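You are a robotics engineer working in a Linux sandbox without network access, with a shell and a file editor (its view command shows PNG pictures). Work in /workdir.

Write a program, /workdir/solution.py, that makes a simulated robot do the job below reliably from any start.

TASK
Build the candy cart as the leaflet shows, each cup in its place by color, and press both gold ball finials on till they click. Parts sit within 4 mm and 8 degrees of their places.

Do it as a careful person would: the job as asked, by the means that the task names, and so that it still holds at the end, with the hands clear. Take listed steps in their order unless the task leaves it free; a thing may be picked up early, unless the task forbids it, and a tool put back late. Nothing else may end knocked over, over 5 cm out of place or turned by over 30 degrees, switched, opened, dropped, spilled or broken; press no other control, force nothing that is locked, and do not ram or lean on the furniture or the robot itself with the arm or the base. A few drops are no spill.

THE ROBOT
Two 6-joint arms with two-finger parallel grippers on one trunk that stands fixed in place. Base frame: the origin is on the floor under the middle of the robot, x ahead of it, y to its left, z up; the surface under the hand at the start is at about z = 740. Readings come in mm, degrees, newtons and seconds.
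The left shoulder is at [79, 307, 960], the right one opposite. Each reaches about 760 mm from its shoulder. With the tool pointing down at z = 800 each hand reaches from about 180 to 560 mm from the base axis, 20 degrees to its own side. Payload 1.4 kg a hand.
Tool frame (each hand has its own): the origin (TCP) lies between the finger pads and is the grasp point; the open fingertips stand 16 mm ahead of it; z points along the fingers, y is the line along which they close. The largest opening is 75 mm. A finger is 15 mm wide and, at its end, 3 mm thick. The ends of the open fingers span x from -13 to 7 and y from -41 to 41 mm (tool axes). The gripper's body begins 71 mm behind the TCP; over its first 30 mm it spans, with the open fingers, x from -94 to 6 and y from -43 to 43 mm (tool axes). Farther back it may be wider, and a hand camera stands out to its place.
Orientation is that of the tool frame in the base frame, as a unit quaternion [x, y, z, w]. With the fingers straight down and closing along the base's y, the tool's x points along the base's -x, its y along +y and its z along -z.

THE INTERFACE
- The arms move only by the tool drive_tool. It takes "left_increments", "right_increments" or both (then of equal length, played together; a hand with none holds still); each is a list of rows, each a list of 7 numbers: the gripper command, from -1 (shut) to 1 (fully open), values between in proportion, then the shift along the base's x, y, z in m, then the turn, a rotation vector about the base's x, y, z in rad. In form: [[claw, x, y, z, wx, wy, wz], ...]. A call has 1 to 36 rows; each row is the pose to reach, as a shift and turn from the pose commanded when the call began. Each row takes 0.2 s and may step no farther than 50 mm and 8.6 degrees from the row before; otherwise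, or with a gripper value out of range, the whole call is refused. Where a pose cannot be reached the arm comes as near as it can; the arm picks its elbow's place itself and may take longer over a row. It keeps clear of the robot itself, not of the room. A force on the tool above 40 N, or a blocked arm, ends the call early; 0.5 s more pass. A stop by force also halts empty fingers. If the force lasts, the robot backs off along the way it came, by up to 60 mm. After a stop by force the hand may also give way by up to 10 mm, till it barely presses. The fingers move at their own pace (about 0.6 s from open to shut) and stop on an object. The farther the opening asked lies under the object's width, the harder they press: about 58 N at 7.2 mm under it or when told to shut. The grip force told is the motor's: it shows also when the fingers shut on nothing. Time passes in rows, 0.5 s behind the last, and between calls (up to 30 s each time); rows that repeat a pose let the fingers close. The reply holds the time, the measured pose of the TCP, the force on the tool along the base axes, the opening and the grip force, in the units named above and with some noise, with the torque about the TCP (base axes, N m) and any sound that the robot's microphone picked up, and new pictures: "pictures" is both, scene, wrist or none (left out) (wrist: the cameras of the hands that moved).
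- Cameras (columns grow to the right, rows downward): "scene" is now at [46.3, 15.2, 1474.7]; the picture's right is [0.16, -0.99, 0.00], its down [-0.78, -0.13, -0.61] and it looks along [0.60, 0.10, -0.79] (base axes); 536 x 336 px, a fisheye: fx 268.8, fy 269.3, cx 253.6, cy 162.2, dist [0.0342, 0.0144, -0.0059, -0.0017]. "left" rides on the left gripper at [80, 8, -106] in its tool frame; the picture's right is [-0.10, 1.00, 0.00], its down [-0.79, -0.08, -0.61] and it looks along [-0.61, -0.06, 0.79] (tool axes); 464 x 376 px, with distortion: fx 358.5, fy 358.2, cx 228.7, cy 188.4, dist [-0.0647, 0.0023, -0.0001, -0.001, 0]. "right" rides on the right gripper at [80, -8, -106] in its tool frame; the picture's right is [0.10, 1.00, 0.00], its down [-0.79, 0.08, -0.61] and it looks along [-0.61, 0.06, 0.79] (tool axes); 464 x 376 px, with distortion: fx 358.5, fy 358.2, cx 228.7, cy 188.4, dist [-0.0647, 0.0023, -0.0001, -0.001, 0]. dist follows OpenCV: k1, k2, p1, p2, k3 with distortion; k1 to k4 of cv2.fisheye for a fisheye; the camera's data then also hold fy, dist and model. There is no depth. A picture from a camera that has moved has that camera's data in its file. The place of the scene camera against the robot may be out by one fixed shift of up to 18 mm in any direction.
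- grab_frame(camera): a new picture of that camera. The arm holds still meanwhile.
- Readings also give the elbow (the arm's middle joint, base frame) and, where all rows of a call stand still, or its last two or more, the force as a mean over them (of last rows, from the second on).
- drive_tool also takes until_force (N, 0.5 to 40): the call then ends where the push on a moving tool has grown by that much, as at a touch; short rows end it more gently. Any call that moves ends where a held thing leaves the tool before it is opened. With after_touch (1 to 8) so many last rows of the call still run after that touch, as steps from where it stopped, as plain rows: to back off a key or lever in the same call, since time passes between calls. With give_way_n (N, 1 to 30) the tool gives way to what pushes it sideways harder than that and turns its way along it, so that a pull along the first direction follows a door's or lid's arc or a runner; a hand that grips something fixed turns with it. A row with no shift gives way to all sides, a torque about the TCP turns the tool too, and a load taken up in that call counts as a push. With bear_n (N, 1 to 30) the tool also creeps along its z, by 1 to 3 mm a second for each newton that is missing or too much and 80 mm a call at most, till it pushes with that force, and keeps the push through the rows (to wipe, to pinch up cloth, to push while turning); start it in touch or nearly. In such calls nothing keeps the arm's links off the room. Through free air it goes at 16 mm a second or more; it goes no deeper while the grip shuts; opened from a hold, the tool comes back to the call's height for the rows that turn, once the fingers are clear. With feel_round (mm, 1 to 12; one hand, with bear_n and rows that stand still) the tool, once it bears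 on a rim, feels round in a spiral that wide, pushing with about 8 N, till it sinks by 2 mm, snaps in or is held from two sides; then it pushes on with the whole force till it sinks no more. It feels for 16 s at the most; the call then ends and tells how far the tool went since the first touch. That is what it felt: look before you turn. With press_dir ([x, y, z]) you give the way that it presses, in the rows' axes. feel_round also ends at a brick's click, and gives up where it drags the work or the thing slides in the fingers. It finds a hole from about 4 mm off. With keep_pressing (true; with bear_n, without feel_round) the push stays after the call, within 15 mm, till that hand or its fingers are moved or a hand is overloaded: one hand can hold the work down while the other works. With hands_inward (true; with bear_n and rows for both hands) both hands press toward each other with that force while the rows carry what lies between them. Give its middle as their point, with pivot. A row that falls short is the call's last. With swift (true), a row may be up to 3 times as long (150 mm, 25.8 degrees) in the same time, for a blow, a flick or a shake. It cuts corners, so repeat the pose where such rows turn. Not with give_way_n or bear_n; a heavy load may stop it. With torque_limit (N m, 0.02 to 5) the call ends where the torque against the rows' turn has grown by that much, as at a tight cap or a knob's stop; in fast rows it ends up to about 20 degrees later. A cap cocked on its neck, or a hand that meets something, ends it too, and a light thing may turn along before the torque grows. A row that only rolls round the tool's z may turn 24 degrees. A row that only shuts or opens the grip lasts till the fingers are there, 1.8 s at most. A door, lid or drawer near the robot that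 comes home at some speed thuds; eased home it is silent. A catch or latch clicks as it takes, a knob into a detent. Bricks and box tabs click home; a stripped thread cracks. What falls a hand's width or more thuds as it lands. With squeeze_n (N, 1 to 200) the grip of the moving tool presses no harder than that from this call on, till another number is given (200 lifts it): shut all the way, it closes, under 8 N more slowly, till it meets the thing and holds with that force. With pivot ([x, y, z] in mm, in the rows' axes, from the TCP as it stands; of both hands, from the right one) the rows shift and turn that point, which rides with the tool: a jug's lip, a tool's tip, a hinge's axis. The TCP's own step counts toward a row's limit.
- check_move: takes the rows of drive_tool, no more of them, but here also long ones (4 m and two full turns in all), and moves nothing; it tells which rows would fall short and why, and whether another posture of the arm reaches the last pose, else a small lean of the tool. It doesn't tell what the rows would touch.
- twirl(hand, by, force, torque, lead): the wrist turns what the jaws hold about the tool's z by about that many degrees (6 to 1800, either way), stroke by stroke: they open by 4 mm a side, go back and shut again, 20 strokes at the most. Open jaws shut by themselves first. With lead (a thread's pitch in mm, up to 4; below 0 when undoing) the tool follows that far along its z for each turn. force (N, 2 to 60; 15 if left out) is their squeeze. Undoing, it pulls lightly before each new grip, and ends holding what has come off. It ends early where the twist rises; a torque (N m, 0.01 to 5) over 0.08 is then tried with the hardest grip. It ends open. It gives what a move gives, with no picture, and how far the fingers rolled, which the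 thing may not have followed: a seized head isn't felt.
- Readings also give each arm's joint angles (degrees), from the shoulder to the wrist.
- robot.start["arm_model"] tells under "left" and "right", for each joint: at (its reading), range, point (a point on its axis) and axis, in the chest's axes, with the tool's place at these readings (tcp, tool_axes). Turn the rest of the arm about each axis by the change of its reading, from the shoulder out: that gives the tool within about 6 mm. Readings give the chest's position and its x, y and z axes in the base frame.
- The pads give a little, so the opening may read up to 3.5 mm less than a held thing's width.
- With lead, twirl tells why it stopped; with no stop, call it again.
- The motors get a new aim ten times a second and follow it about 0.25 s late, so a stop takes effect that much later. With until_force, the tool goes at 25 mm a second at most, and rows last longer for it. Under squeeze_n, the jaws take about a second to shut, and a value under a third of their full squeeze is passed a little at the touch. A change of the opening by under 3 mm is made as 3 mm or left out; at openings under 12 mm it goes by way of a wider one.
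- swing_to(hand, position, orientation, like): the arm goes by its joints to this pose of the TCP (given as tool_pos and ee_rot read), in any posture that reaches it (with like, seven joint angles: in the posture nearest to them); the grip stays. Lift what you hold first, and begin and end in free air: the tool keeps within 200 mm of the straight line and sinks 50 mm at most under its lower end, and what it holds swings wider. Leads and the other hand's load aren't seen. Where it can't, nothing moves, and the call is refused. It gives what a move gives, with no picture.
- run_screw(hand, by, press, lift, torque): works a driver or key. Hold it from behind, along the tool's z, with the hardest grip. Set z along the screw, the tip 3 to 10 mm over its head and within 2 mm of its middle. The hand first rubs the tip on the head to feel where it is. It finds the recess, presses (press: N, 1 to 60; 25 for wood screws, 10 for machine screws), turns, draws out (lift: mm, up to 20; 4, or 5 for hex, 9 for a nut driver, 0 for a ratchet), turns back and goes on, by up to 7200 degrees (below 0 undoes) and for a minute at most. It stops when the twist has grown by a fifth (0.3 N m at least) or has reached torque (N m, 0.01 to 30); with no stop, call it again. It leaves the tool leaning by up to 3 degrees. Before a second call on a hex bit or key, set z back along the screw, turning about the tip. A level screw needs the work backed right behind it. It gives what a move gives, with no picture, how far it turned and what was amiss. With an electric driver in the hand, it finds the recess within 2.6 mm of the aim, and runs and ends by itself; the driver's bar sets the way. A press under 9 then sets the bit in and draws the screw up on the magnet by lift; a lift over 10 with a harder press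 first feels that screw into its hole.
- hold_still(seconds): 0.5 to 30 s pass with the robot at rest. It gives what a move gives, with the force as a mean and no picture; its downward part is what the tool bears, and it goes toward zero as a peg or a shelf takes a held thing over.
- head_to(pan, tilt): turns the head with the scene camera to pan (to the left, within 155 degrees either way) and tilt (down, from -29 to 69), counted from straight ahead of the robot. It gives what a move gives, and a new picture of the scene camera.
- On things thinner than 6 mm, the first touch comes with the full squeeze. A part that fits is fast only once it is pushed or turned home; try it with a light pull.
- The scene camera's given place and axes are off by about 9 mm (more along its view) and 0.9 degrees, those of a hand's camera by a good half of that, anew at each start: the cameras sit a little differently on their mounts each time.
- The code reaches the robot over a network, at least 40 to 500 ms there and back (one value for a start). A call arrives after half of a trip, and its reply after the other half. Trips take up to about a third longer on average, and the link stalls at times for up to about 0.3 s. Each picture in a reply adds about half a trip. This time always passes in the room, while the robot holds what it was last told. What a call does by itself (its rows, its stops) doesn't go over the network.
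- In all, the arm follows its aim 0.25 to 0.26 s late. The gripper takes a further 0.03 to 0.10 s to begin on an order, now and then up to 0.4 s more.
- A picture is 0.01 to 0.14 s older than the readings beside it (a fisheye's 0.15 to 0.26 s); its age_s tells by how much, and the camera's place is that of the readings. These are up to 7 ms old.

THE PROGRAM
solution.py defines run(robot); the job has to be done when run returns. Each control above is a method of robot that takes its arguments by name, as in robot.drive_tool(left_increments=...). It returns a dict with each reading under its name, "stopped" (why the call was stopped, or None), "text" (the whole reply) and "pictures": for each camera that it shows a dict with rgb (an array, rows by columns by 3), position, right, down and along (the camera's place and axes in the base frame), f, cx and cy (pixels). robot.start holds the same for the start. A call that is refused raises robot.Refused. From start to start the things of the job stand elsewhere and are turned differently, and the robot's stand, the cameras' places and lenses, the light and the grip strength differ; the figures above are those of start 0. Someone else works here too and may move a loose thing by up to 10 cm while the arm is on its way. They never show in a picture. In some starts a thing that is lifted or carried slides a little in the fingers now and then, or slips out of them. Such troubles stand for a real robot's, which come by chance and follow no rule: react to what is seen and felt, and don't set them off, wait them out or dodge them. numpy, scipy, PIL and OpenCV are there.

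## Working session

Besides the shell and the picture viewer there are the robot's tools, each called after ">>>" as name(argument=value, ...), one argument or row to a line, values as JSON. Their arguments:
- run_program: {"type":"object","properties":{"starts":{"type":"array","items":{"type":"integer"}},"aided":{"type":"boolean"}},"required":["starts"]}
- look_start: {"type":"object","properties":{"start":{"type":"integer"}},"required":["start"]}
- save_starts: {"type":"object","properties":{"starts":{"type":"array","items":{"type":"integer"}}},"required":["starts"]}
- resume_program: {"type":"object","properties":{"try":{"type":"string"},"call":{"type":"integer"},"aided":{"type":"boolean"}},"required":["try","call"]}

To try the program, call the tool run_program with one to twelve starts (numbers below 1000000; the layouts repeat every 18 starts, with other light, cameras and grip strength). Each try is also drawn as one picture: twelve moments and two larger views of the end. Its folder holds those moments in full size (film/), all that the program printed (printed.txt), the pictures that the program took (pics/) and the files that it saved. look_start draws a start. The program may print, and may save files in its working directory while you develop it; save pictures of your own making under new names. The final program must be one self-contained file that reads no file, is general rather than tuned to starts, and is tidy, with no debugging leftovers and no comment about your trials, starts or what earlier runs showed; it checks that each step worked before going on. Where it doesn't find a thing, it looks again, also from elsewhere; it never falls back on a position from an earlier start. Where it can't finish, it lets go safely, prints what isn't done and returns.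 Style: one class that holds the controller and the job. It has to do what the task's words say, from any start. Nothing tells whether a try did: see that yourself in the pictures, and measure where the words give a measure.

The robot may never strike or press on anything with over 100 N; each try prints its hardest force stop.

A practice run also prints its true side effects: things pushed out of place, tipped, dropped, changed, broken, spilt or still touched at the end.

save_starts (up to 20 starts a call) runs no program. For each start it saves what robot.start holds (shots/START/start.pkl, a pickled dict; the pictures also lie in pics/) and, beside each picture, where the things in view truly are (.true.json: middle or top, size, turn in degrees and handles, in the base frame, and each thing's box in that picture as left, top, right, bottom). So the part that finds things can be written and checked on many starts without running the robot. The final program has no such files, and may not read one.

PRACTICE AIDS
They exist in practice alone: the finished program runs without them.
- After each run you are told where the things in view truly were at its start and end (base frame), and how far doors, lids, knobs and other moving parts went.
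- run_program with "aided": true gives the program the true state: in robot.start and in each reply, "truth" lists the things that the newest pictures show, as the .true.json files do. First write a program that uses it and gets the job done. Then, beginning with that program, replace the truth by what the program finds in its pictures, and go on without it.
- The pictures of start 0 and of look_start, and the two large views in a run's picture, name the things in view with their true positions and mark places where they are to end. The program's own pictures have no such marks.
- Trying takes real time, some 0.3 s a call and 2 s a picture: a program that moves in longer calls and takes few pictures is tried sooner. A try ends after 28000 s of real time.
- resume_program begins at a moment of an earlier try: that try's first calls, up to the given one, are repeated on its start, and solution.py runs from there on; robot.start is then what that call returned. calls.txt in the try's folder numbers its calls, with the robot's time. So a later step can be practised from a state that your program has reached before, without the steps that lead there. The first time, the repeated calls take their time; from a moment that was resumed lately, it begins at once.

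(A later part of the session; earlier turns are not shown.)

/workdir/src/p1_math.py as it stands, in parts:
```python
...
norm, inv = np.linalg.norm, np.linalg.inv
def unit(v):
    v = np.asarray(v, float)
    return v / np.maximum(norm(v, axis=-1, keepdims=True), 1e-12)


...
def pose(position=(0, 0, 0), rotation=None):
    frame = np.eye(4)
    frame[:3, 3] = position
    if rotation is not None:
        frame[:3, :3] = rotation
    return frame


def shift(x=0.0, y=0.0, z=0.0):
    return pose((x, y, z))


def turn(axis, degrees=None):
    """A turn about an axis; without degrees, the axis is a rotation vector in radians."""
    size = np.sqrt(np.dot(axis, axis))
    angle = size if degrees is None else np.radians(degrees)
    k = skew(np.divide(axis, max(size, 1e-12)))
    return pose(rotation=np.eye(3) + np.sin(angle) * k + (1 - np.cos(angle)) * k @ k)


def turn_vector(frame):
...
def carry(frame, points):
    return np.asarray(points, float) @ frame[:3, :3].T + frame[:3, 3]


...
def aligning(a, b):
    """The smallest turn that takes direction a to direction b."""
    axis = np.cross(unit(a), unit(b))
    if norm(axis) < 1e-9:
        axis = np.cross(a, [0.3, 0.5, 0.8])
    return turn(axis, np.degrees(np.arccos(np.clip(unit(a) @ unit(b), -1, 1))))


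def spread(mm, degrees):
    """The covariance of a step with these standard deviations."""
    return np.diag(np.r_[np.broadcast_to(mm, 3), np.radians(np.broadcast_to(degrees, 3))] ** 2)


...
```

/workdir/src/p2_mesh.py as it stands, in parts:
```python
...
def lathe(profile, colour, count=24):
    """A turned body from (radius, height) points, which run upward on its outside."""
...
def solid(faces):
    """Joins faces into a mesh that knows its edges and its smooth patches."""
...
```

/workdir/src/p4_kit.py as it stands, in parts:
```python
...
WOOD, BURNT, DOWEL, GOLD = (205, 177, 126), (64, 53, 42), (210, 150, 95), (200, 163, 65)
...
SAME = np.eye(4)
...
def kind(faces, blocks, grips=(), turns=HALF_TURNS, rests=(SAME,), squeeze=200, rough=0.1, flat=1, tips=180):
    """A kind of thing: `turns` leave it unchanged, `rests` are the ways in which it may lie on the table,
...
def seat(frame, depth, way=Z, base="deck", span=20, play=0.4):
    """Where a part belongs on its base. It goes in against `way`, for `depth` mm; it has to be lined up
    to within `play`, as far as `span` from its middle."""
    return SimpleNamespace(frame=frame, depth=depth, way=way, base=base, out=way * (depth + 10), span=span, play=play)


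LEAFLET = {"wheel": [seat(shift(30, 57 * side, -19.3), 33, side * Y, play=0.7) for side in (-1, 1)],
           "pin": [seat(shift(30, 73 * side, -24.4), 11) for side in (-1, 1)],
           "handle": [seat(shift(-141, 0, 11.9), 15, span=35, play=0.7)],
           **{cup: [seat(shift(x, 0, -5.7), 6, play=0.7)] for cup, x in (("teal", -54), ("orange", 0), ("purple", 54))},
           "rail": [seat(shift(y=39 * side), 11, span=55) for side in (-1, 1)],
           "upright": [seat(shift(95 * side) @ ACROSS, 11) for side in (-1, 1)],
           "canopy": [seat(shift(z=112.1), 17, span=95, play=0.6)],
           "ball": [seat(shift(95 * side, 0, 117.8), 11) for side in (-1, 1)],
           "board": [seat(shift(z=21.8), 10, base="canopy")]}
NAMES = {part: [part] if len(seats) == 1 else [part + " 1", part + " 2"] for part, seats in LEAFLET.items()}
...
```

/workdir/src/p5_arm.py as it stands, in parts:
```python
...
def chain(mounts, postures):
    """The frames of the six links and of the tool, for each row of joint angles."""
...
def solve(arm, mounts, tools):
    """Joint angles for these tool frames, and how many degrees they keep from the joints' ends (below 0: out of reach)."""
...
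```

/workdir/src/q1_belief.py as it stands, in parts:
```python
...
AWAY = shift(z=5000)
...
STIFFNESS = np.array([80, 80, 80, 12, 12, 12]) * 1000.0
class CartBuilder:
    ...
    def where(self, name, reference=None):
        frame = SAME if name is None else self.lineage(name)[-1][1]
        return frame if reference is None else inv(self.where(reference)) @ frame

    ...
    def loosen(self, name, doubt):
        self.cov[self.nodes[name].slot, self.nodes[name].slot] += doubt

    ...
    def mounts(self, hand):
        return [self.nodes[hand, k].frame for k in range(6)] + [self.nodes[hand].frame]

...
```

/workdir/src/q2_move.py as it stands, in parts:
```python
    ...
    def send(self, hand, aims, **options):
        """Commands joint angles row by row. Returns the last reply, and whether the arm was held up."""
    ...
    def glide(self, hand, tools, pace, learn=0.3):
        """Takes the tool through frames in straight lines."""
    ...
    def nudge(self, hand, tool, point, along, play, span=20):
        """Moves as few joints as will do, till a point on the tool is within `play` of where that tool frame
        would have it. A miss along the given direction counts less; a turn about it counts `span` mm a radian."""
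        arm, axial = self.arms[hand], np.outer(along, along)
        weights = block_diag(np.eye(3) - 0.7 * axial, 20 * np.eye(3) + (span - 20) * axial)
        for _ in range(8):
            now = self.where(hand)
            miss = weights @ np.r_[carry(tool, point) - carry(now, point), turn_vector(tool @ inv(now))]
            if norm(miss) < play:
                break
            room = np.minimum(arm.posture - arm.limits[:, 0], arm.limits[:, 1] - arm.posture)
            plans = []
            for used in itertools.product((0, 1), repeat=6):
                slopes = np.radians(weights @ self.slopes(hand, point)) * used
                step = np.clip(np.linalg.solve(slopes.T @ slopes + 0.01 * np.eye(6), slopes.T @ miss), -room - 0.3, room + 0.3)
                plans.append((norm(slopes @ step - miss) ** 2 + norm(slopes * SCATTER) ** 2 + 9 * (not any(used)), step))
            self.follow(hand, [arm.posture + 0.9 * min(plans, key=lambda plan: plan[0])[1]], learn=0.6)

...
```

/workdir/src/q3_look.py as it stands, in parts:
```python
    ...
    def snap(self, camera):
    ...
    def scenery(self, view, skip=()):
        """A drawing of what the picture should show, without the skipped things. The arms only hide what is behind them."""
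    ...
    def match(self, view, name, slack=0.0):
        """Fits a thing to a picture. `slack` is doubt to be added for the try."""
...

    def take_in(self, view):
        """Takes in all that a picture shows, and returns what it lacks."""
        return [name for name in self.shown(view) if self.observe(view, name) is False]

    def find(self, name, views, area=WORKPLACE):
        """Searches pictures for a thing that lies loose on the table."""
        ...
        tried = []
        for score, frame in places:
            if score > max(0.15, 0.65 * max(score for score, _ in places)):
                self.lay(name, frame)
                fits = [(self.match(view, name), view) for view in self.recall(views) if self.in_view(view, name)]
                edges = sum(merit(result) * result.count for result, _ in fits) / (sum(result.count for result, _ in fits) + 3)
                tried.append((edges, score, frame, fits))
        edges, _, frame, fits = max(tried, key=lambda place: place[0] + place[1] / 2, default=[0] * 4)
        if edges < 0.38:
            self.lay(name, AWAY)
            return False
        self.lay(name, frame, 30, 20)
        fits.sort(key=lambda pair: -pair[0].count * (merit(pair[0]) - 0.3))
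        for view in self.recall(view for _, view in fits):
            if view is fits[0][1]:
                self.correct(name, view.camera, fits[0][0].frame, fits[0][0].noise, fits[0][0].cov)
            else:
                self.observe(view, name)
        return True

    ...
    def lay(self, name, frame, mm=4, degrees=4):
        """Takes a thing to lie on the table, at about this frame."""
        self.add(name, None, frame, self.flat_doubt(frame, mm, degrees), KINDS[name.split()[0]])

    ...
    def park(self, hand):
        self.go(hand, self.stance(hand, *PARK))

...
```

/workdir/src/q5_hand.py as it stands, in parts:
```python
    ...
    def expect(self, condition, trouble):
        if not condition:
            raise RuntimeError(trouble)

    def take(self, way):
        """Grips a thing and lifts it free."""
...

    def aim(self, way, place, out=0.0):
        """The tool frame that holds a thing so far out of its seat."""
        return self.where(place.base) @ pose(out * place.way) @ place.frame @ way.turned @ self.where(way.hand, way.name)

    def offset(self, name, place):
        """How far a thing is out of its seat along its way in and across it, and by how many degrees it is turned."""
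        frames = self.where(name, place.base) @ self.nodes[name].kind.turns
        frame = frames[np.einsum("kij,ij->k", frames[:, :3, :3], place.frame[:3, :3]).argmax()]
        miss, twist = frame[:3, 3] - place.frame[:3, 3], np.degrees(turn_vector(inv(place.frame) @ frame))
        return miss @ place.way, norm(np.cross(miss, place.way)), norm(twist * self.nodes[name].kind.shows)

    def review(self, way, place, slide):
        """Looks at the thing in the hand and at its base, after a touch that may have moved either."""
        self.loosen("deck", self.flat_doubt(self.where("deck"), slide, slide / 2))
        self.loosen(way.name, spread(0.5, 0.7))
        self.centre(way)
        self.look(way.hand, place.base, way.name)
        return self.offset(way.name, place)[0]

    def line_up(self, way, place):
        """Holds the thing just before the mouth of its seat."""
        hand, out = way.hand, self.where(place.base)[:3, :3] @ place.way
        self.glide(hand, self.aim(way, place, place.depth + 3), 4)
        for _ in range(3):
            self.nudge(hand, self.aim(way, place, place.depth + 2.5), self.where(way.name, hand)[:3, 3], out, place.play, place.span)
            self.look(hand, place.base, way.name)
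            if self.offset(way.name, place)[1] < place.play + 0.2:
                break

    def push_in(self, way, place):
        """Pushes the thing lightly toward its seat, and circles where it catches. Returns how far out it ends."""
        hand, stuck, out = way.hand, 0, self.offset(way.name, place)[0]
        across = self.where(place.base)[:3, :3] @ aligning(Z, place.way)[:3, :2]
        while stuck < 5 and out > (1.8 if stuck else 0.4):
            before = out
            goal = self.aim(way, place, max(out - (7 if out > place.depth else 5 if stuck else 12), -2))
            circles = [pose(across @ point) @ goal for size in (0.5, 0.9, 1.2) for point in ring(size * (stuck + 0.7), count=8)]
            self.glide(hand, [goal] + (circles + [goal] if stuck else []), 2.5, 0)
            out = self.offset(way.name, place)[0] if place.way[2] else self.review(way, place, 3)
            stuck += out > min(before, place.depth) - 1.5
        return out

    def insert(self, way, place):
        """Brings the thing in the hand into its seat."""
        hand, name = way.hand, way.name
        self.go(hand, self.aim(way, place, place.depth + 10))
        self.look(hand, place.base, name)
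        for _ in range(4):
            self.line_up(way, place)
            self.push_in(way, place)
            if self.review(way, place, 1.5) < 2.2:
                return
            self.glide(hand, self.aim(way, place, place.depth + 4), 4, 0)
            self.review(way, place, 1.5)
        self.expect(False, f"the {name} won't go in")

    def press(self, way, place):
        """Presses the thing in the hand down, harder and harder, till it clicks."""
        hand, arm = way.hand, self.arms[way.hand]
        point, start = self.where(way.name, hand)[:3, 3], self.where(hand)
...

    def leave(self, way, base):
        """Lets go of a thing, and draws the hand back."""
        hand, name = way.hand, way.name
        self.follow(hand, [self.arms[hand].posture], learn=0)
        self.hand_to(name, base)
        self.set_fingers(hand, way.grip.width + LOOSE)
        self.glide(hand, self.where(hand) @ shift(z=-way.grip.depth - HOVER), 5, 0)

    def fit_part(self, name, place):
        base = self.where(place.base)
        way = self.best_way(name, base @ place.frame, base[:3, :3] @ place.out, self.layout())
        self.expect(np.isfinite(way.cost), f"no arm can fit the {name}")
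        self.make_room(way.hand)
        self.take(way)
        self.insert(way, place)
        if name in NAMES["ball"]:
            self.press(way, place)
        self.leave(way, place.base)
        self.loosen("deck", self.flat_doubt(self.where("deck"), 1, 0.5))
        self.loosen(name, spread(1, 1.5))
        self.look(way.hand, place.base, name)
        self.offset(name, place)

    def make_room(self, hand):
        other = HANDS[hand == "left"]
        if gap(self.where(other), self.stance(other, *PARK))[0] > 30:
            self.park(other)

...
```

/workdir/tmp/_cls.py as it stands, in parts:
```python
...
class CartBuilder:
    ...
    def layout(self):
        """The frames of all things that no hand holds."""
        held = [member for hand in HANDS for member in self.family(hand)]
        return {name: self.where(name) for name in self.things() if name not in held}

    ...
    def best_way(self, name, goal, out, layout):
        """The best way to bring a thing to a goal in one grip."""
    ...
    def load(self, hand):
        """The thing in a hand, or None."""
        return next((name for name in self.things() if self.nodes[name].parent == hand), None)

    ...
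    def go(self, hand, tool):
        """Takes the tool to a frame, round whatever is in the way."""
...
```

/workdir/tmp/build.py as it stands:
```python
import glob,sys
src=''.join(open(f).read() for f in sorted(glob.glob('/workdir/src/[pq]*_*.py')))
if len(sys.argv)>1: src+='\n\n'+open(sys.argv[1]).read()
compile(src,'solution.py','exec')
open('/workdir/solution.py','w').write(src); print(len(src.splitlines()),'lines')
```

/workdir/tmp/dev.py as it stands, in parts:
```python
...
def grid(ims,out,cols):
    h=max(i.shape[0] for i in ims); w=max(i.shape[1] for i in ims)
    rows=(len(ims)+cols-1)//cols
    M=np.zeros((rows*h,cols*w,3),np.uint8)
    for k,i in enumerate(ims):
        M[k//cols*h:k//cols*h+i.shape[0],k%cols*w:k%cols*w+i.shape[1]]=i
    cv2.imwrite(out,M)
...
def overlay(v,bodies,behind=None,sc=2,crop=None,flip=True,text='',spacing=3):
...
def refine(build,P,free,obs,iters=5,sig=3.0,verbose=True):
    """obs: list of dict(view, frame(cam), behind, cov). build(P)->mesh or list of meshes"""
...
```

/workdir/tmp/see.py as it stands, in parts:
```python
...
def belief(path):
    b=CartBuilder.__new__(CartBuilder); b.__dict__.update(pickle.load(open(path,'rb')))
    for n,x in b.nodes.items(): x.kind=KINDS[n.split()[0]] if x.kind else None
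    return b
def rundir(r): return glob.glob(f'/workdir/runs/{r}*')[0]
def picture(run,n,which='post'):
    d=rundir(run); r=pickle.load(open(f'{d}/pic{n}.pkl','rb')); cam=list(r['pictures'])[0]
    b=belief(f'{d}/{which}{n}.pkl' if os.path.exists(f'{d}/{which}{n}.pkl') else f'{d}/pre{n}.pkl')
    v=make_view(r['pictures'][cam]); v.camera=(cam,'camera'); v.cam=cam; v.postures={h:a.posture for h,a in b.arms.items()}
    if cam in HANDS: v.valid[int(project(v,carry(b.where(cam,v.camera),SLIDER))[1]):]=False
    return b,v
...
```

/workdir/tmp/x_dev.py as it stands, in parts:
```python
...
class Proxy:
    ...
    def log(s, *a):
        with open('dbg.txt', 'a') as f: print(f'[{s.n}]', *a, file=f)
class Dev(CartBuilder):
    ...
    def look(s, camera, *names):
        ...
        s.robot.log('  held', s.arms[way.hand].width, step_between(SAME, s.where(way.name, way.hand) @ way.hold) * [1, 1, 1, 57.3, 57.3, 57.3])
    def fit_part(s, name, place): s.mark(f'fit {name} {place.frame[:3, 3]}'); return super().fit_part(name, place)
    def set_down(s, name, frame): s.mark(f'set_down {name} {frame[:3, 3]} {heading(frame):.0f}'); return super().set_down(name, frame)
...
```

```bash
cd /workdir/tmp; cat > a_play.py <<'EOF'
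from see import *
run=sys.argv[1]
for seq in sys.argv[2:]:
    ns=[int(x) for x in seq.split(',')]; b0,_=picture(run,ns[0]); last=None
    for n in ns:
        b,v=picture(run,n); hand=v.cam; name=b.load(hand)
        r=b.match(v,'deck',spread(3,1.5))
        tip=b.where(name,v.camera)[:3,3]
        seen=carry(inv(r.frame),tip)
        T=chain(b0.mounts(hand),b.arms[hand].posture)[0,6]
        read=carry(inv(b0.where('deck'))@T@b.where(v.camera,hand),tip)
        q=b.arms[hand].posture
        print(n,name,f'{r.score:.2f}',r.count,'seen-read',seen-read,'seen-belief',seen-b.where(name,'deck')[:3,3],'dq',(q-last) if last is not None else '')
        last=q
    print()
EOF
OMP_NUM_THREADS=1 python3 a_play.py 023 362,366,369,373 393,399,408,412 465,475,484,493 522,532,534 556,558,562,564,574,584,593,602 621,631,637,640
```

```text
362 teal 0.72 894 seen-read [ 0.18 -0.1   0.02] seen-belief [ 0.18 -0.1   0.02] dq 
366 teal 0.71 959 seen-read [-0.2   0.86 -0.85] seen-belief [ 0.23  0.11 -0.28] dq [-0.17  0.61  1.3  -0.84 -0.69 -0.38]
369 teal 0.72 958 seen-read [-0.16  0.76 -0.27] seen-belief [ 0.13 -0.06  0.12] dq [ 0.08  0.09  0.04 -0.17  0.48  0.  ]
373 teal 0.72 966 seen-read [-0.23  0.79 -1.04] seen-belief [ 0.19 -0.01 -0.21] dq [-0.07 -0.6   0.59 -0.35 -0.28 -0.07]

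393 orange 0.73 1151 seen-read [0.08 0.   0.06] seen-belief [0.08 0.   0.06] dq 
399 orange 0.73 1237 seen-read [-0.43  0.53 -0.77] seen-belief [ 0.09  0.08 -0.09] dq [-0.06 -0.38  3.51 -2.2  -0.37 -0.8 ]
408 orange 0.73 1202 seen-read [-0.38  0.16 -0.46] seen-belief [0.01 0.02 0.07] dq [-0.05 -0.05 -0.77  0.62 -0.43 -0.15]
412 orange 0.73 1225 seen-read [-0.51  0.92 -0.61] seen-belief [ 0.04  0.11 -0.04] dq [-0.04 -0.25  1.13 -0.87  0.14 -0.47]

465 rail 1 0.69 1230 seen-read [-0.06 -0.02  0.02] seen-belief [-0.06 -0.02  0.02] dq 
475 rail 1 0.67 1344 seen-read [-0.06  0.5  -1.1 ] seen-belief [ 0.13 -0.   -0.28] dq [-0.66 -0.25  2.53 -2.55 -0.42 -0.53]
484 rail 1 0.68 1339 seen-read [-0.66  0.29 -0.85] seen-belief [-0.12 -0.05  0.03] dq [-0.15 -0.41  0.45 -0.21 -0.15  0.16]
493 rail 1 0.67 1321 seen-read [ 0.73  0.81 -0.96] seen-belief [ 0.34  0.01 -0.27] dq [ 0.08 -0.08 -0.11 -0.15 -0.28 -0.28]

522 rail 2 0.61 1316 seen-read [-0.26 -0.11  0.39] seen-belief [-0.26 -0.11  0.39] dq 
532 rail 2 0.60 1224 seen-read [ 0.67  0.58 -0.04] seen-belief [ 0.   -0.08  0.16] dq [ 0.1   0.11  1.62 -1.64  0.05  0.35]
534 rail 2 0.60 1240 seen-read [0.33 0.55 0.04] seen-belief [-0.24 -0.08  0.26] dq [-0.04  0.08 -0.13  0.01 -0.25 -0.25]

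556 upright 1 0.67 1130 seen-read [0.04 0.05 0.08] seen-belief [0.04 0.05 0.08] dq 
558 upright 1 0.67 1156 seen-read [-1.65 -0.34  0.36] seen-belief [-0.29 -0.02  0.06] dq [-0.29  1.22 -0.07 -0.99 -0.15 -0.55]
562 upright 1 0.67 1168 seen-read [-1.2  -0.15 -0.04] seen-belief [ 0.07  0.02 -0.08] dq [ 0.11 -0.07  0.   -0.02  0.35 -0.25]
564 upright 1 0.67 1166 seen-read [-1.4  -0.25 -0.01] seen-belief [-0.03 -0.03  0.  ] dq [-0.03  0.   -0.   -0.01 -0.    0.01]
574 upright 1 0.68 1166 seen-read [-0.03  0.05 -0.45] seen-belief [ 0.03 -0.06 -0.09] dq [-0.35 -0.18 -0.1   0.14 -0.68  0.3 ]
584 upright 1 0.67 1174 seen-read [-0.87 -0.31 -0.22] seen-belief [-0.12 -0.04 -0.03] dq [-0.12  0.37 -0.01 -0.13 -0.12  0.46]
593 upright 1 0.67 1173 seen-read [-0.5  -0.19  0.06] seen-belief [0.04 0.07 0.12] dq [ 0.13  0.37 -0.36  0.26  0.09 -0.31]
602 upright 1 0.68 1167 seen-read [-0.52 -0.04 -0.18] seen-belief [-0.02  0.08  0.02] dq [-0.04 -0.27 -0.07  0.26 -0.07 -0.21]

621 upright 2 0.62 721 seen-read [0.28 0.31 0.24] seen-belief [0.28 0.31 0.24] dq 
631 upright 2 0.62 743 seen-read [-0.91  0.34 -0.38] seen-belief [-0.06 -0.13 -0.31] dq [-0.05  0.66  0.08 -0.61 -0.1  -1.24]
637 upright 2 0.63 735 seen-read [-0.69  0.35 -0.29] seen-belief [ 0.1   0.   -0.11] dq [ 0.    0.23 -0.09 -0.17 -0.01  0.2 ]
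640 upright 2 0.62 732 seen-read [-0.46  0.42 -0.04] seen-belief [0.25 0.09 0.14] dq [ 0.01  0.01  0.02 -0.05  0.08  0.14]
```

```bash
cd /workdir; python3 - <<'EOF'
def sub(f,a,b):
    s=open(f).read(); assert s.count(a)==1,(f,a,s.count(a)); open(f,'w').write(s.replace(a,b))
sub('src/q2_move.py','for _ in range(8):\n            now','for _ in range(4):\n            now')
sub('src/q2_move.py','learn=0.6)','learn=0.35)')
sub('src/q5_hand.py','''    def aim(self, way, place, out=0.0):
        """The tool frame that holds a thing so far out of its seat."""
        return self.where(place.base) @ pose(out * place.way) @ place.frame @ way.turned @ self.where(way.hand, way.name)
''','''    def aim(self, way, place, out=0.0, aside=SAME):
        """The tool frame that holds a thing so far out of its seat."""
        return self.where(place.base) @ pose(out * place.way) @ place.frame @ aside @ way.turned @ self.where(way.hand, way.name)

    def seek(self, way, place, size, phase=0):
        """Lowers the thing onto the mouth of its seat while it swings to and fro, so that it drops in as it passes."""
        goals = []
        for part in np.linspace(0, 1, 33):
            swing, other = np.sin(part * 8 * np.pi), np.sin(part * 5 * np.pi + phase)
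            if len(self.nodes[way.name].kind.turns) > 2:
                aside = pose(carry(turn(Z, 270 * part + 57 * phase), size * swing * X))
            else:
                aside = shift(0.3 * size * other, size * swing) @ turn(Z, size * other * 8 / place.span)
            goals.append(self.aim(way, place, place.depth + 1.5 - 5.5 * part, aside))
        self.glide(way.hand, goals, 10, 0)
''')
EOF
cd tmp; cat > x_try.py <<'EOF'
def trials(b, name, place, modes):
    base = b.where(place.base); way = b.best_way(name, base @ place.frame, base[:3, :3] @ place.out, b.layout())
    b.make_room(way.hand); b.take(way); hand = way.hand; log = b.robot.log
    b.go(hand, b.aim(way, place, place.depth + 10)); b.look(hand, place.base, name)
    out = b.where(place.base)[:3, :3] @ place.way; res = {}
    for k, mode in enumerate(modes):
        b.glide(hand, b.aim(way, place, place.depth + 2.5), 4)
        b.review(way, place, 1)
        b.nudge(hand, b.aim(way, place, place.depth + 2), b.where(name, hand)[:3, 3], out, 0.5 if mode == 0 else 1, place.span)
        if mode == 0: b.glide(hand, b.aim(way, place, place.depth - 4), 2, 0)
        else: b.seek(way, place, mode, k)
        res.setdefault(mode, []).append((b.where(name, place.base)[:3, 3] - place.frame[:3, 3] - place.depth * place.way).round(1).tolist())
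        b.glide(hand, pose(13 * out) @ b.where(hand), 4, 0)
    for m in res: log('RESULT', name, m, res[m])
EOF
cat x_dev.py x_try.py > x_both.py; python3 build.py x_both.py; cat > cfg.json <<'EOF'
{"try":"023_start1","call":541,"parts":[],"exec":"trials(b,'upright 1',LEAFLET['upright'][0],[0,1.5,3]*9)"}
EOF
```

```text
1635 lines
```

>>> resume_program(
  try="023_start1",
  call=541,
)

```text
start 1: the program ran to its end; ended at 1133 s after 161 calls; force stops 0; side effects: cart post is still touched; picture: runs/024_start1/film.png
truly, at the start (base frame, mm): plywood cart deck middle [393.0, 106.0, 784.0], turned -91.0 degrees; pink cart wheel middle [295.0, 407.0, 791.0], turned -90.0 degrees; white scalloped rail middle [355.0, 355.0, 765.0], turned -90.0 degrees; white cart upright middle [480.0, 400.0, 817.0], turned -90.0 degrees; pink cart wheel middle [295.0, 303.0, 791.0], turned -90.0 degrees; gold axle pin middle [277.0, -374.0, 754.0], turned -107.0 degrees; white scalloped rail middle [415.0, 355.0, 765.0], turned -90.0 degrees; white cart upright middle [480.0, 310.0, 817.0], turned -90.0 degrees; teal candy cup middle [454.0, -96.0, 757.0], turned 171.0 degrees; orange candy cup middle [345.0, -407.0, 757.0], turned -4.0 degrees; purple candy cup middle [385.0, -152.0, 757.0], turned 66.0 degrees; striped canopy middle [489.0, -258.0, 759.0], turned -90.0 degrees; candy chalkboard middle [285.0, -187.0, 784.0], turned -90.0 degrees; cart handle middle [275.0, 120.0, 761.0], turned 0.0 degrees; gold ball finial middle [264.0, -280.0, 751.0], turned 135.0 degrees; gold ball finial middle [390.0, -308.0, 751.0], turned 133.0 degrees
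truly, at the end (base frame, mm): plywood cart deck middle [407.0, 43.0, 784.0], turned 26.0 degrees; pink cart wheel middle [429.0, 117.0, 786.0], turned -154.0 degrees; white scalloped rail middle [445.0, 18.0, 812.0], turned -154.0 degrees; pink cart wheel middle [480.0, 15.0, 786.0], turned -154.0 degrees; gold axle pin middle [487.0, 1.0, 794.0], turned 142.0 degrees; white scalloped rail middle [410.0, 88.0, 812.0], turned -154.0 degrees; white cart upright middle [342.0, 12.0, 884.0], turned 115.0 degrees; teal candy cup middle [380.0, 30.0, 817.0], turned 156.0 degrees; orange candy cup middle [427.0, 53.0, 817.0], turned 26.0 degrees; purple candy cup middle [476.0, 76.0, 817.0], turned 133.0 degrees; striped canopy middle [473.0, -330.0, 759.0], turned -90.0 degrees; candy chalkboard middle [285.0, -187.0, 784.0], turned -90.0 degrees; cart handle middle [302.0, -10.0, 818.0], turned 26.0 degrees; gold ball finial middle [264.0, -280.0, 751.0], turned 135.0 degrees; gold ball finial middle [390.0, -308.0, 751.0], turned 133.0 degrees; white bearing disc middle [285.0, -645.0, 744.0], turned -90.0 degrees
```

```bash
cd /workdir; grep -E 'RESULT|Error|real|!!' $(ls -d runs/* | tail -1)/dbg.txt
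```

```text
[702] RESULT upright 1 0 [[-0.6, -0.9, 0.0], [0.3, 0.3, -3.8], [1.3, -0.7, -1.8], [1.5, -0.2, -2.1], [0.1, 0.3, -3.5], [0.2, -0.1, -4.7], [0.3, -0.1, -3.5], [-1.2, -0.5, -4.6], [0.2, 0.5, -3.9]]
[702] RESULT upright 1 1.5 [[-1.8, -0.1, -3.6], [0.3, 0.1, -4.6], [-0.2, 0.3, -3.7], [-0.1, -0.9, -3.7], [-1.1, -0.1, -4.5], [-1.2, -1.0, -3.6], [-0.9, -0.8, -5.3], [-0.1, -0.2, -4.2], [-1.1, -1.5, -0.0]]
[702] RESULT upright 1 3 [[-1.2, -0.4, -4.9], [0.2, -0.2, -4.4], [0.2, -0.7, -3.2], [-0.1, -0.5, -3.0], [-1.6, -0.8, -3.7], [0.6, -3.9, 0.2], [-1.1, -0.0, -5.2], [-0.7, -0.5, -5.2], [-1.0, -0.1, -4.2]]
[702] real 387
```

```bash
cd /workdir/tmp; python3 see.py 023 532 562 631 647 651 412
```

```text
(no output)
```

View /tmp/see.png

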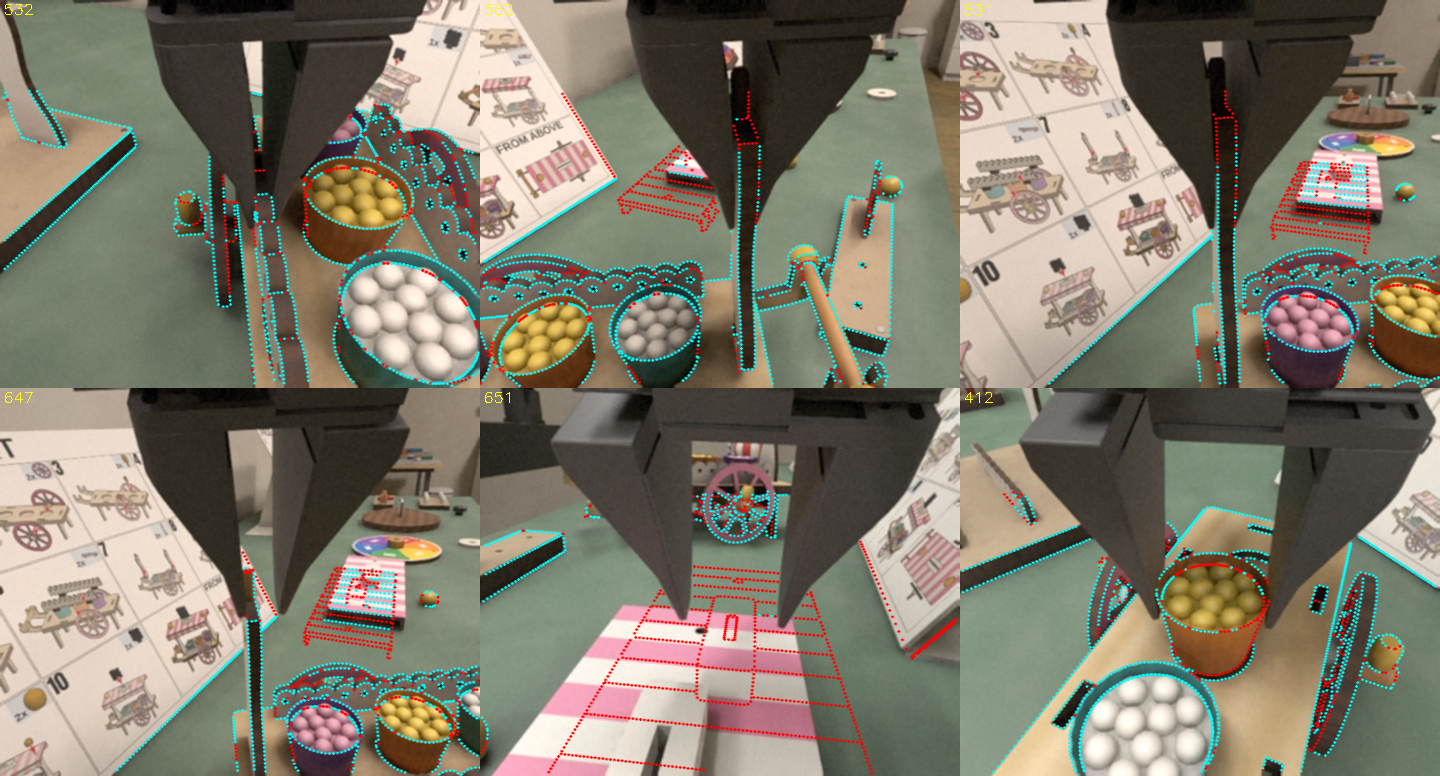

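```bash
cd /workdir; python3 - <<'EOF'
def sub(f,a,b):
    s=open(f).read(); assert s.count(a)==1,(f,a,s.count(a)); open(f,'w').write(s.replace(a,b))
def between(f,a,b,new):
    s=open(f).read(); i=s.index(a); j=s.index(b,i) if b else len(s); open(f,'w').write(s[:i]+new+s[j:])
sub('src/p4_kit.py','seat(shift(95 * side, 0, 117.8), 11)','seat(shift(95 * side, 0, 5.7), 11, base="canopy")')
between('src/q5_hand.py','    def seek','    def offset','''    def seek(self, way, place, start, end, size, phase=0):
        """Moves the thing along its way in. It swings to and fro by `size`, so that it drops in as it passes the mouth."""
        goals = []
        for part in np.linspace(0, 1, 33 if size else 2):
            swing, other = np.sin(part * 8 * np.pi), np.sin(part * 5 * np.pi + phase)
            if len(self.nodes[way.name].kind.turns) > 2:
                aside = pose(carry(aligning(Z, place.way) @ turn(Z, 270 * part + 57 * phase), size * swing * X))
            else:
                aside = shift(0.3 * size * other, size * swing) @ turn(Z, size * other * 8 / place.span)
            goals.append(self.aim(way, place, start + part * (end - start), aside))
        self.glide(way.hand, goals[0 if size else 1:], 10 if size else 2.5, 0)
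        return self.offset(way.name, place)[0] if place.way[2] else self.review(way, place, 3)

''')
between('src/q5_hand.py','    def line_up','    def leave','''    def line_up(self, way, place):
        """Holds the thing just before the mouth of its seat."""
        hand, out = way.hand, self.where(place.base)[:3, :3] @ place.way
        self.glide(hand, self.aim(way, place, place.depth + 3), 4)
        for _ in range(2):
            self.review(way, place, 0.5)
            far = self.offset(way.name, place)[1] > 2
            self.nudge(hand, self.aim(way, place, place.depth + 2.2), self.where(way.name, hand)[:3, 3], out, place.play, place.span)
            if not far:
                break

    def push_home(self, way, place, out):
        """Pushes a thing that has entered its seat to the end, and jiggles it where it catches."""
        for size in (0, 0, 1.5, 1.5):
            if out > 1.2:
                out = self.seek(way, place, out, -2, size)
        return self.review(way, place, 1.5) < 2.2

    def insert(self, way, place):
        """Brings the thing in the hand into its seat."""
        hand, name = way.hand, way.name
        self.go(hand, self.aim(way, place, place.depth + 10))
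        self.review(way, place, 0.5)
        for attempt, size in enumerate((0, 0, 1.5, 0, 2.5, 1.5, 3.5, 3.5)):
            self.line_up(way, place)
            out = self.seek(way, place, place.depth + 1.5, place.depth - 4, size, attempt)
            if out < place.depth - 1.6 and self.push_home(way, place, out):
                return
            back = place.depth + 4 - self.offset(name, place)[0]
            self.glide(hand, pose(back * self.where(place.base)[:3, :3] @ place.way) @ self.where(hand), 4, 0)
        self.expect(False, f"the {name} won't go in")

    def press(self, way):
        """Presses the thing in the hand straight down, harder and harder, till it clicks."""
        hand, arm = way.hand, self.arms[way.hand]
        point, start, rest = self.where(way.name, hand)[:3, 3], self.where(hand), arm.posture + arm.sag
        for force in range(3, 37, 3):
            slopes = self.slopes(hand, point)
            reply = self.send(hand, np.linspace(arm.aim, rest - np.degrees(force * slopes[2] / STIFFNESS), 4)[1:])
            now = self.where(hand)
            self.robot.log('   press', force, reply[hand + '_ft_force'], carry(now, point) - carry(start, point), np.degrees(turn_vector(now @ inv(start))), reply['text'][-200:] if 'click' in reply['text'] else '')
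            if "click" in reply["text"] or reply["halted"]:
                break
            miss = np.r_[(carry(start, point) - carry(now, point)) * [1, 1, 0], turn_vector(start @ inv(now))]
            rest = rest + 0.6 * np.degrees(np.linalg.solve(slopes, miss))
        self.send(hand, np.linspace(arm.aim, arm.posture + arm.sag, 6)[1:])

''')
sub('src/q5_hand.py','self.press(way, place)','self.press(way)')
sub('src/q5_hand.py','''        self.loosen(way.name, spread(0.5, 0.7))
''','''        self.loosen(way.name, spread(0.3, 0.5))
''')
sub('src/q3_look.py','''        if edges < 0.38:
            self.lay(name, AWAY)
            return False
''','''        if edges < 0.38:
            self.lay(name, AWAY)
            return False
''')
EOF
cd tmp; python3 - <<'EOF'
s=open('x_dev.py').read()
a=s.index('    def offset'); b=s.index('    def take')
s=s[:a]+'''    def rel(s, name, place): return np.r_[s.where(name, place.base)[:3, 3] - place.frame[:3, 3], s.offset(name, place)[2]]
    def seek(s, way, place, start, end, size, phase=0):
        r0 = s.rel(way.name, place); r = super().seek(way, place, start, end, size, phase); s.robot.log('  seek', size, r0, '->', s.rel(way.name, place)); return r
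'''+s[b:]
s=s.replace("return super().fit_part(name, place)","super().fit_part(name, place); s.robot.log('  done', name, s.rel(name, place))")
open('x_dev.py','w').write(s)
EOF
python3 build.py x_dev.py; cat > cfg.json <<'EOF'
{"try":"023_start1","call":647,"parts":["canopy","ball","board"],"exec":"b.park('left'); b.robot.log(b.find('canopy',[b.snap('scene')]), b.where('canopy')[:3,3])"}
EOF
```

```text
1616 lines
```

>>> resume_program(
  try="023_start1",
  call=647,
)

```text
start 1: the program ran to its end; ended at 1182 s after 122 calls; force stops 0; side effects: cart finial is still touched; picture: runs/025_start1/film.png
truly, at the start (base frame, mm): plywood cart deck middle [393.0, 106.0, 784.0], turned -91.0 degrees; pink cart wheel middle [295.0, 407.0, 791.0], turned -90.0 degrees; white scalloped rail middle [355.0, 355.0, 765.0], turned -90.0 degrees; white cart upright middle [480.0, 400.0, 817.0], turned -90.0 degrees; pink cart wheel middle [295.0, 303.0, 791.0], turned -90.0 degrees; gold axle pin middle [277.0, -374.0, 754.0], turned -107.0 degrees; white scalloped rail middle [415.0, 355.0, 765.0], turned -90.0 degrees; white cart upright middle [480.0, 310.0, 817.0], turned -90.0 degrees; teal candy cup middle [454.0, -96.0, 757.0], turned 171.0 degrees; orange candy cup middle [345.0, -407.0, 757.0], turned -4.0 degrees; purple candy cup middle [385.0, -152.0, 757.0], turned 66.0 degrees; striped canopy middle [489.0, -258.0, 759.0], turned -90.0 degrees; candy chalkboard middle [285.0, -187.0, 784.0], turned -90.0 degrees; cart handle middle [275.0, 120.0, 761.0], turned 0.0 degrees; gold ball finial middle [264.0, -280.0, 751.0], turned 135.0 degrees; gold ball finial middle [390.0, -308.0, 751.0], turned 133.0 degrees
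truly, at the end (base frame, mm): plywood cart deck middle [409.0, 41.0, 784.0], turned 27.0 degrees; pink cart wheel middle [430.0, 117.0, 786.0], turned -152.0 degrees; white cart upright middle [506.0, 91.0, 864.0], turned 117.0 degrees; pink cart wheel middle [482.0, 15.0, 786.0], turned -152.0 degrees; white cart upright middle [289.0, 111.0, 747.0], turned -104.0 degrees; striped canopy middle [419.0, 58.0, 878.0], turned 20.0 degrees; candy chalkboard middle [285.0, -187.0, 784.0], turned -90.0 degrees; cart handle middle [305.0, -13.0, 818.0], turned 27.0 degrees; gold ball finial middle [524.0, 93.0, 949.0], turned -177.0 degrees; gold ball finial middle [390.0, -308.0, 751.0], turned 133.0 degrees; leaflet middle [719.0, -11.0, 873.0], turned -99.0 degrees; white bearing disc middle [285.0, -645.0, 744.0], turned -90.0 degrees; rainbow wheel middle [440.0, -565.0, 754.0], turned -70.0 degrees
```

```bash
cd /workdir; cat $(ls -d runs/* | tail -1)/dbg.txt
```

```text
[649] True [ 473.8 -328.6  757.3]
[649] == fit canopy [  0.    0.  112.1] t=989
[649]  take canopy right w22 cost 0.8 tilt 30 at [ 473.7 -324.6  780.7]
[652]  look r canopy:0.81/785/5/2.5 ball 2:0.56/51/6/7.5
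[654]  look r canopy:0.82/825/28/2.4 ball 2:0.58/48/9/9.9
[662]  look r canopy:0.80/904/5/0.4 ball 2:0.80/20/6/3.3
[662]   held 21.4 [-0.2  0.  -1.1  0.6  0.6 -0.2]
[664]  look r deck:0.00/0/0/0.0 canopy:0.78/881/64/3.2
[666]  look r deck:0.00/0/0/0.0 canopy:0.78/888/3/0.8
[671]  look r deck:0.00/0/0/0.0 canopy:0.78/883/0/0.3
[672]   seek 0 [-0.1  0.  19.1  0.8] -> [-0.7 -1.1  9.1  0.7]
[673]   seek 0 [-0.7 -1.1  9.1  0.7] -> [ 4.2  1.1 -0.6  1.1]
[674]  look r deck:0.36/21/2/1.7 canopy:0.78/860/0/0.1
[678]  look r deck:0.10/813/5/3.4 canopy:0.10/785/4/2.1 upright 2:0.12/20/1/1.0
[678]   done canopy [ 3.8 -0.7 -2.2  1.3]
[678] == fit ball 1 [-95.    0.    5.7] t=1027
[679]  take ball 1 left w23 cost 3.3 tilt 30 at [ 262.9 -275.3  757.9]
[683]  look l ball 1:0.56/56/7/6.2 board:0.83/140/6/1.0
[686]  look l ball 1:0.51/56/10/5.5 board:0.74/176/10/0.9
[694]  look l ball 1:0.40/54/2/2.5 board:0.82/148/3/1.0
[694]   held 21.8 [ 0.7  0.  -0.3 -0.6 -0.5 -0.3]
[696]  look l canopy:0.08/619/7/2.1 ball 1:0.45/61/13/8.1 upright 2:0.17/30/5/3.2
[698]  look l canopy:0.07/654/5/3.1 ball 1:0.52/61/10/7.5 upright 2:0.11/30/1/1.9
[702]   seek 0 [ 0.1 -0.3 12.8  0.1] -> [-1.5  1.   8.8  0.6]
[703]   seek 0 [-1.5  1.   8.8  0.6] -> [-4.7  3.8  5.8  1.6]
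[704]   seek 0 [-4.7  3.8  5.8  1.6] -> [-3.8  4.5  6.   1.6]
[705]   seek 1.5 [-3.8  4.5  6.   1.6] -> [-4.9  3.   9.3  2.1]
[706]   seek 1.5 [-4.9  3.   9.3  2.1] -> [-4.9  3.2  9.6  2.1]
[707]  look l canopy:0.06/666/6/2.3 ball 1:0.43/60/7/6.1 upright 2:0.06/31/1/3.0
[710]  look l canopy:0.06/632/9/6.9 ball 1:0.43/60/5/5.2
[715]  look l canopy:0.06/700/8/4.7 ball 1:0.46/60/5/5.1 upright 2:0.09/25/0/1.4
[720]   seek 0 [ 0.4 -1.  13.8  1.8] -> [-0.2  1.2 11.9  0.4]
[723]  look l canopy:0.05/621/5/3.7 ball 1:0.50/58/4/4.3 upright 2:0.15/29/2/3.4
[728]   seek 1.5 [ 0.1  0.1 12.5  0.8] -> [-0.3  2.9 12.6  0.9]
[731]  look l canopy:0.05/623/4/1.4 ball 1:0.49/59/3/4.1 upright 2:0.22/26/4/5.3
[736]   seek 0 [-1.4  1.5 14.4  1. ] -> [-2.2  1.7 11.6  0.8]
[739]  look l canopy:0.05/640/4/1.4 ball 1:0.48/59/3/3.7 upright 2:0.16/25/3/4.9
[744]   seek 2.5 [ 0.6 -0.2 13.   0.9] -> [-0.2  2.5 12.1  0.7]
[747]  look l canopy:0.05/676/6/4.4 ball 1:0.49/59/2/3.1 upright 2:0.19/23/3/4.9
[752]   seek 1.5 [-0.2  0.3 13.1  0.2] -> [-1.5  1.8 12.2  0.9]
[755]  look l canopy:0.04/652/5/3.0 ball 1:0.48/60/2/3.0
[760]   seek 3.5 [-0.3  0.3 13.7  0.2] -> [-2.6  1.2 12.6  0.9]
[763]  look l canopy:0.05/645/5/2.4 ball 1:0.48/60/2/2.8 upright 2:0.19/24/4/5.4
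[768]   seek 3.5 [ 0.  -0.6 13.9  0.2] -> [-3.4  2.1 12.3  1.1]
[769]           ~~~~~~~~~~^^^^^^^^^^^^^
  File "solution.py", line 1596, in fit_part
    def fit_part(s, name, place): s.mark(f'fit {name} {place.frame[:3, 3]}'); super().fit_part(name, place); s.robot.log('  done', name, s.rel(name, place))
                                                                              ~~~~~~~~~~~~~~~~^^^^^^^^^^^^^
  File "solution.py", line 1525, in fit_part
    self.insert(way, place)
    ~~~~~~~~~~~^^^^^^^^^^^^
  File "solution.py", line 1494, in insert
    self.expect(False, f"the {name} won't go in")
    ~~~~~~~~~~~^^^^^^^^^^^^^^^^^^^^^^^^^^^^^^^^^^
  File "solution.py", line 1400, in expect
    raise RuntimeError(trouble)
RuntimeError: the ball 1 won't go in

[769] real 261
```

```bash
cd /workdir/tmp; python3 see.py 025 664 674 678 686:ball_1@25 694:ball_1@25 698:ball_1@25
```

```text
(no output)
```

View /tmp/see.png

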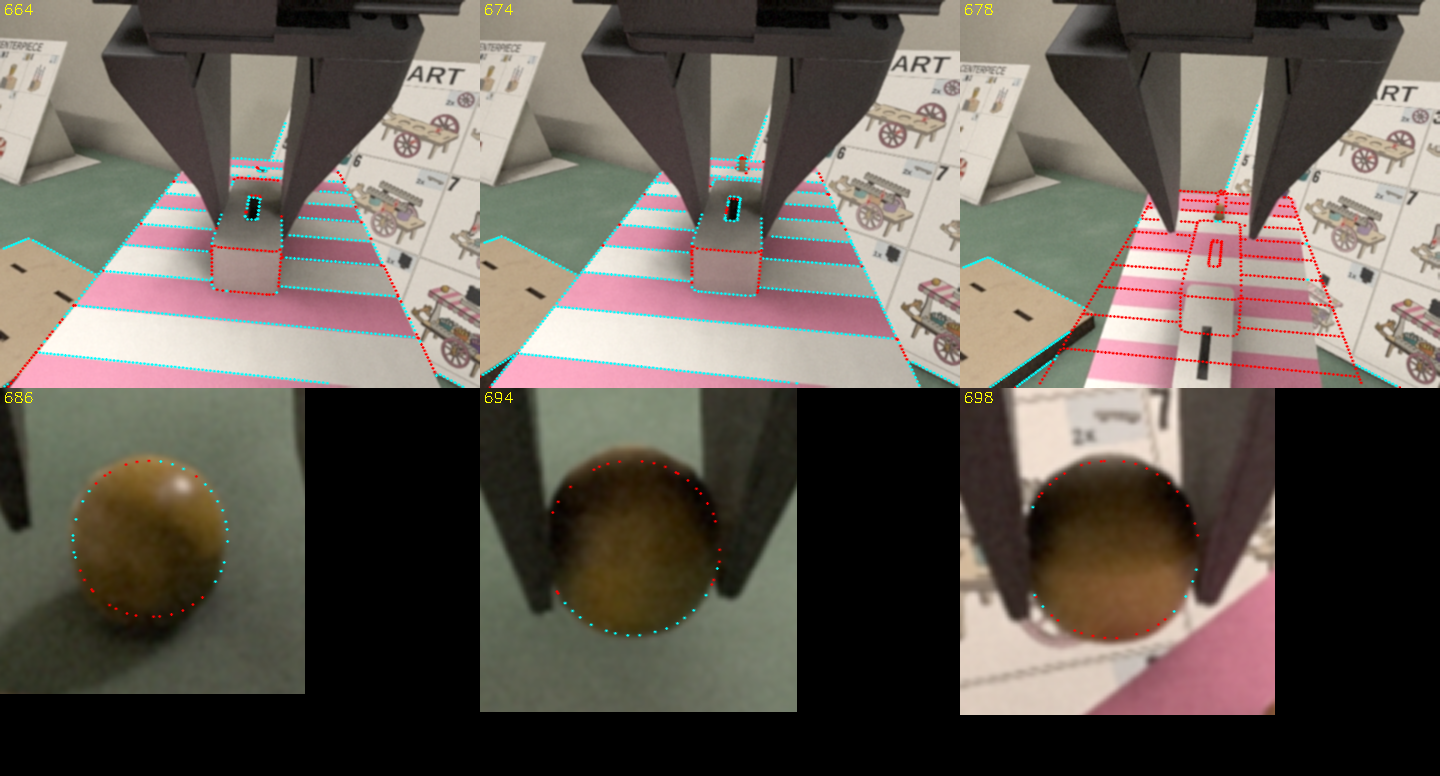

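```bash
cd /workdir/tmp; python3 - <<'EOF'
import json,glob
for f in glob.glob('/workdir/shots/1/**/*scene*.true.json',recursive=True)[:1]:
    d=json.load(open(f)); d=d if isinstance(d,list) else d.get('things',d)
    for t in d: print({k:v for k,v in t.items() if k!='box'} if 'finial' in str(t) or 'pin' in str(t.get('name')) else '',end='')
EOF
python3 see.py 025 683:ball_1@25 652:ball_2@25 654:ball_2@25 731:ball_1@25; ls ../runs | head -30 | tr '\n' ' '
```

```text
{'name': 'pink cart wheel', 'centre': [295.0, 407.0, 791.0], 'size': [90.0, 90.0, 16.0], 'yaw': -90.0, 'tilt': 90, 'foot_top_z': [740.0, 841.0]}{'name': 'pink cart wheel', 'centre': [295.0, 303.0, 791.0], 'size': [90.0, 90.0, 16.0], 'yaw': -90.0, 'tilt': 90, 'foot_top_z': [740.0, 841.0]}{'name': 'gold axle pin', 'centre': [277.0, -374.0, 754.0], 'size': [13.0, 13.0, 29.0], 'yaw': -107.0, 'tilt': 0, 'foot_top_z': [740.0, 769.0]}{'name': 'gold ball finial', 'centre': [264.0, -280.0, 751.0], 'size': [23.0, 23.0, 22.0], 'yaw': 135.0, 'tilt': 0, 'foot_top_z': [740.0, 762.0]}{'name': 'gold ball finial', 'centre': [390.0, -308.0, 751.0], 'size': [23.0, 23.0, 22.0], 'yaw': 133.0, 'tilt': 0, 'foot_top_z': [740.0, 762.0]}002_start1 003_start0 004_start0 005_start4 006_start4 007_start4 008_start4 009_start1 010_start1 011_start1 012_start1 013_start1 016_start0 016_start1 016_start2 016_start3 016_start4 016_start5 016_start6 016_start7 016_start8 017_start10 017_start11 017_start12 017_start13 017_start14 017_start15 017_start16 017_start17 017_start9 
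```

View /tmp/see.png

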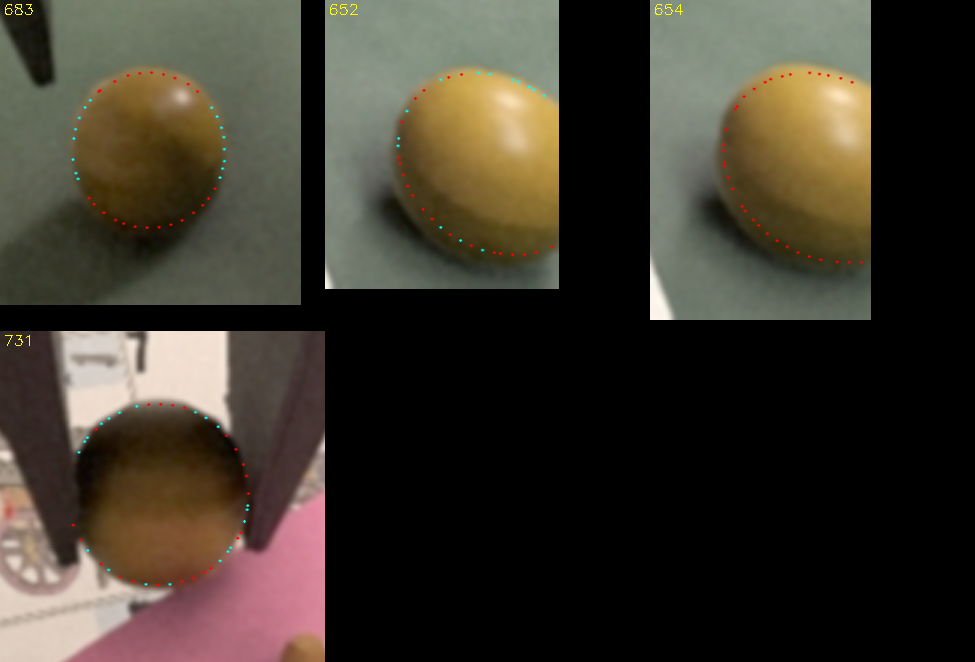

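```bash
cd /workdir/tmp; cat > m_ball.py <<'EOF'
from see import *
H=[0,2,4.5,7.5,11,14.5,17.5,20,22]
def build(P): return solid(lathe([(3.2,8),(3.2,0)]+[(P[f'r{k}'],h) for k,h in enumerate(H)]+[(0,22)],GOLD))
P=dict(zip([f'r{k}' for k in range(9)],[7,9,10.5,11.3,11.5,11.3,10.3,8,4.5]))
obs=[]
for run in ('020','023','025'):
    for f in sorted(glob.glob(rundir(run)+'/pre*.pkl')):
        n=int(f.split('pre')[-1][:-4]); b=belief(f)
        if run=='025' and n>700: continue
        r=pickle.load(open(rundir(run)+f'/pic{n}.pkl','rb')); cam=list(r['pictures'])[0]
        if cam=='scene': continue
        for name in NAMES['ball']:
            F=b.where(name,(cam,'camera')); c=carry(F,(0,0,11))
            if 50<c[2]<230 and abs(c[0])<.55*c[2] and abs(c[1])<.45*c[2]:
                b,v=picture(run,n); F=b.where(name,v.camera)
                obs.append(dict(view=v,frame=F,behind=b.scenery(v,[name]),cov=spread(1.5,0.5),tag=(run,n,name,round(c[2]),round(np.degrees(np.arccos(-F[:3,2]@unit(c)))))))
print([o['tag'] for o in obs])
P=refine(build,P,list(P),obs,iters=8,sig=0.7)
ims=[overlay(o['view'],[(build(P),o['frame'])],o['behind'],sc=4,crop=10,text=str(o['tag'][1])) for o in obs[:12]]
grid([cv2.resize(i,(240,240)) for i in ims],'/tmp/see.png',6)
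EOF
OMP_NUM_THREADS=1 python3 m_ball.py
```

```text
[('020', 170, 'ball 1', 194, 35), ('020', 175, 'ball 1', 186, 36), ('020', 179, 'ball 1', 195, 36), ('023', 386, 'ball 2', 224, 55), ('023', 391, 'ball 2', 226, 53), ('025', 683, 'ball 1', 162, 58), ('025', 683, 'ball 2', 213, 70), ('025', 686, 'ball 1', 160, 61), ('025', 686, 'ball 2', 211, 71), ('025', 694, 'ball 1', 142, 65), ('025', 694, 'ball 2', 204, 69), ('025', 696, 'ball 1', 141, 65), ('025', 698, 'ball 1', 140, 65)]
scores [0.91 0.92 0.87 0.71 0.76 0.75 0.   0.7  0.   0.47 0.   0.64 0.67]
r0=7.25(0.24) r1=9.20(0.14) r2=10.47(0.11) r3=11.13(0.11) r4=11.47(0.10) r5=11.02(0.11) r6=9.85(0.13) r7=7.71(0.22) r8=4.25(0.35)
```

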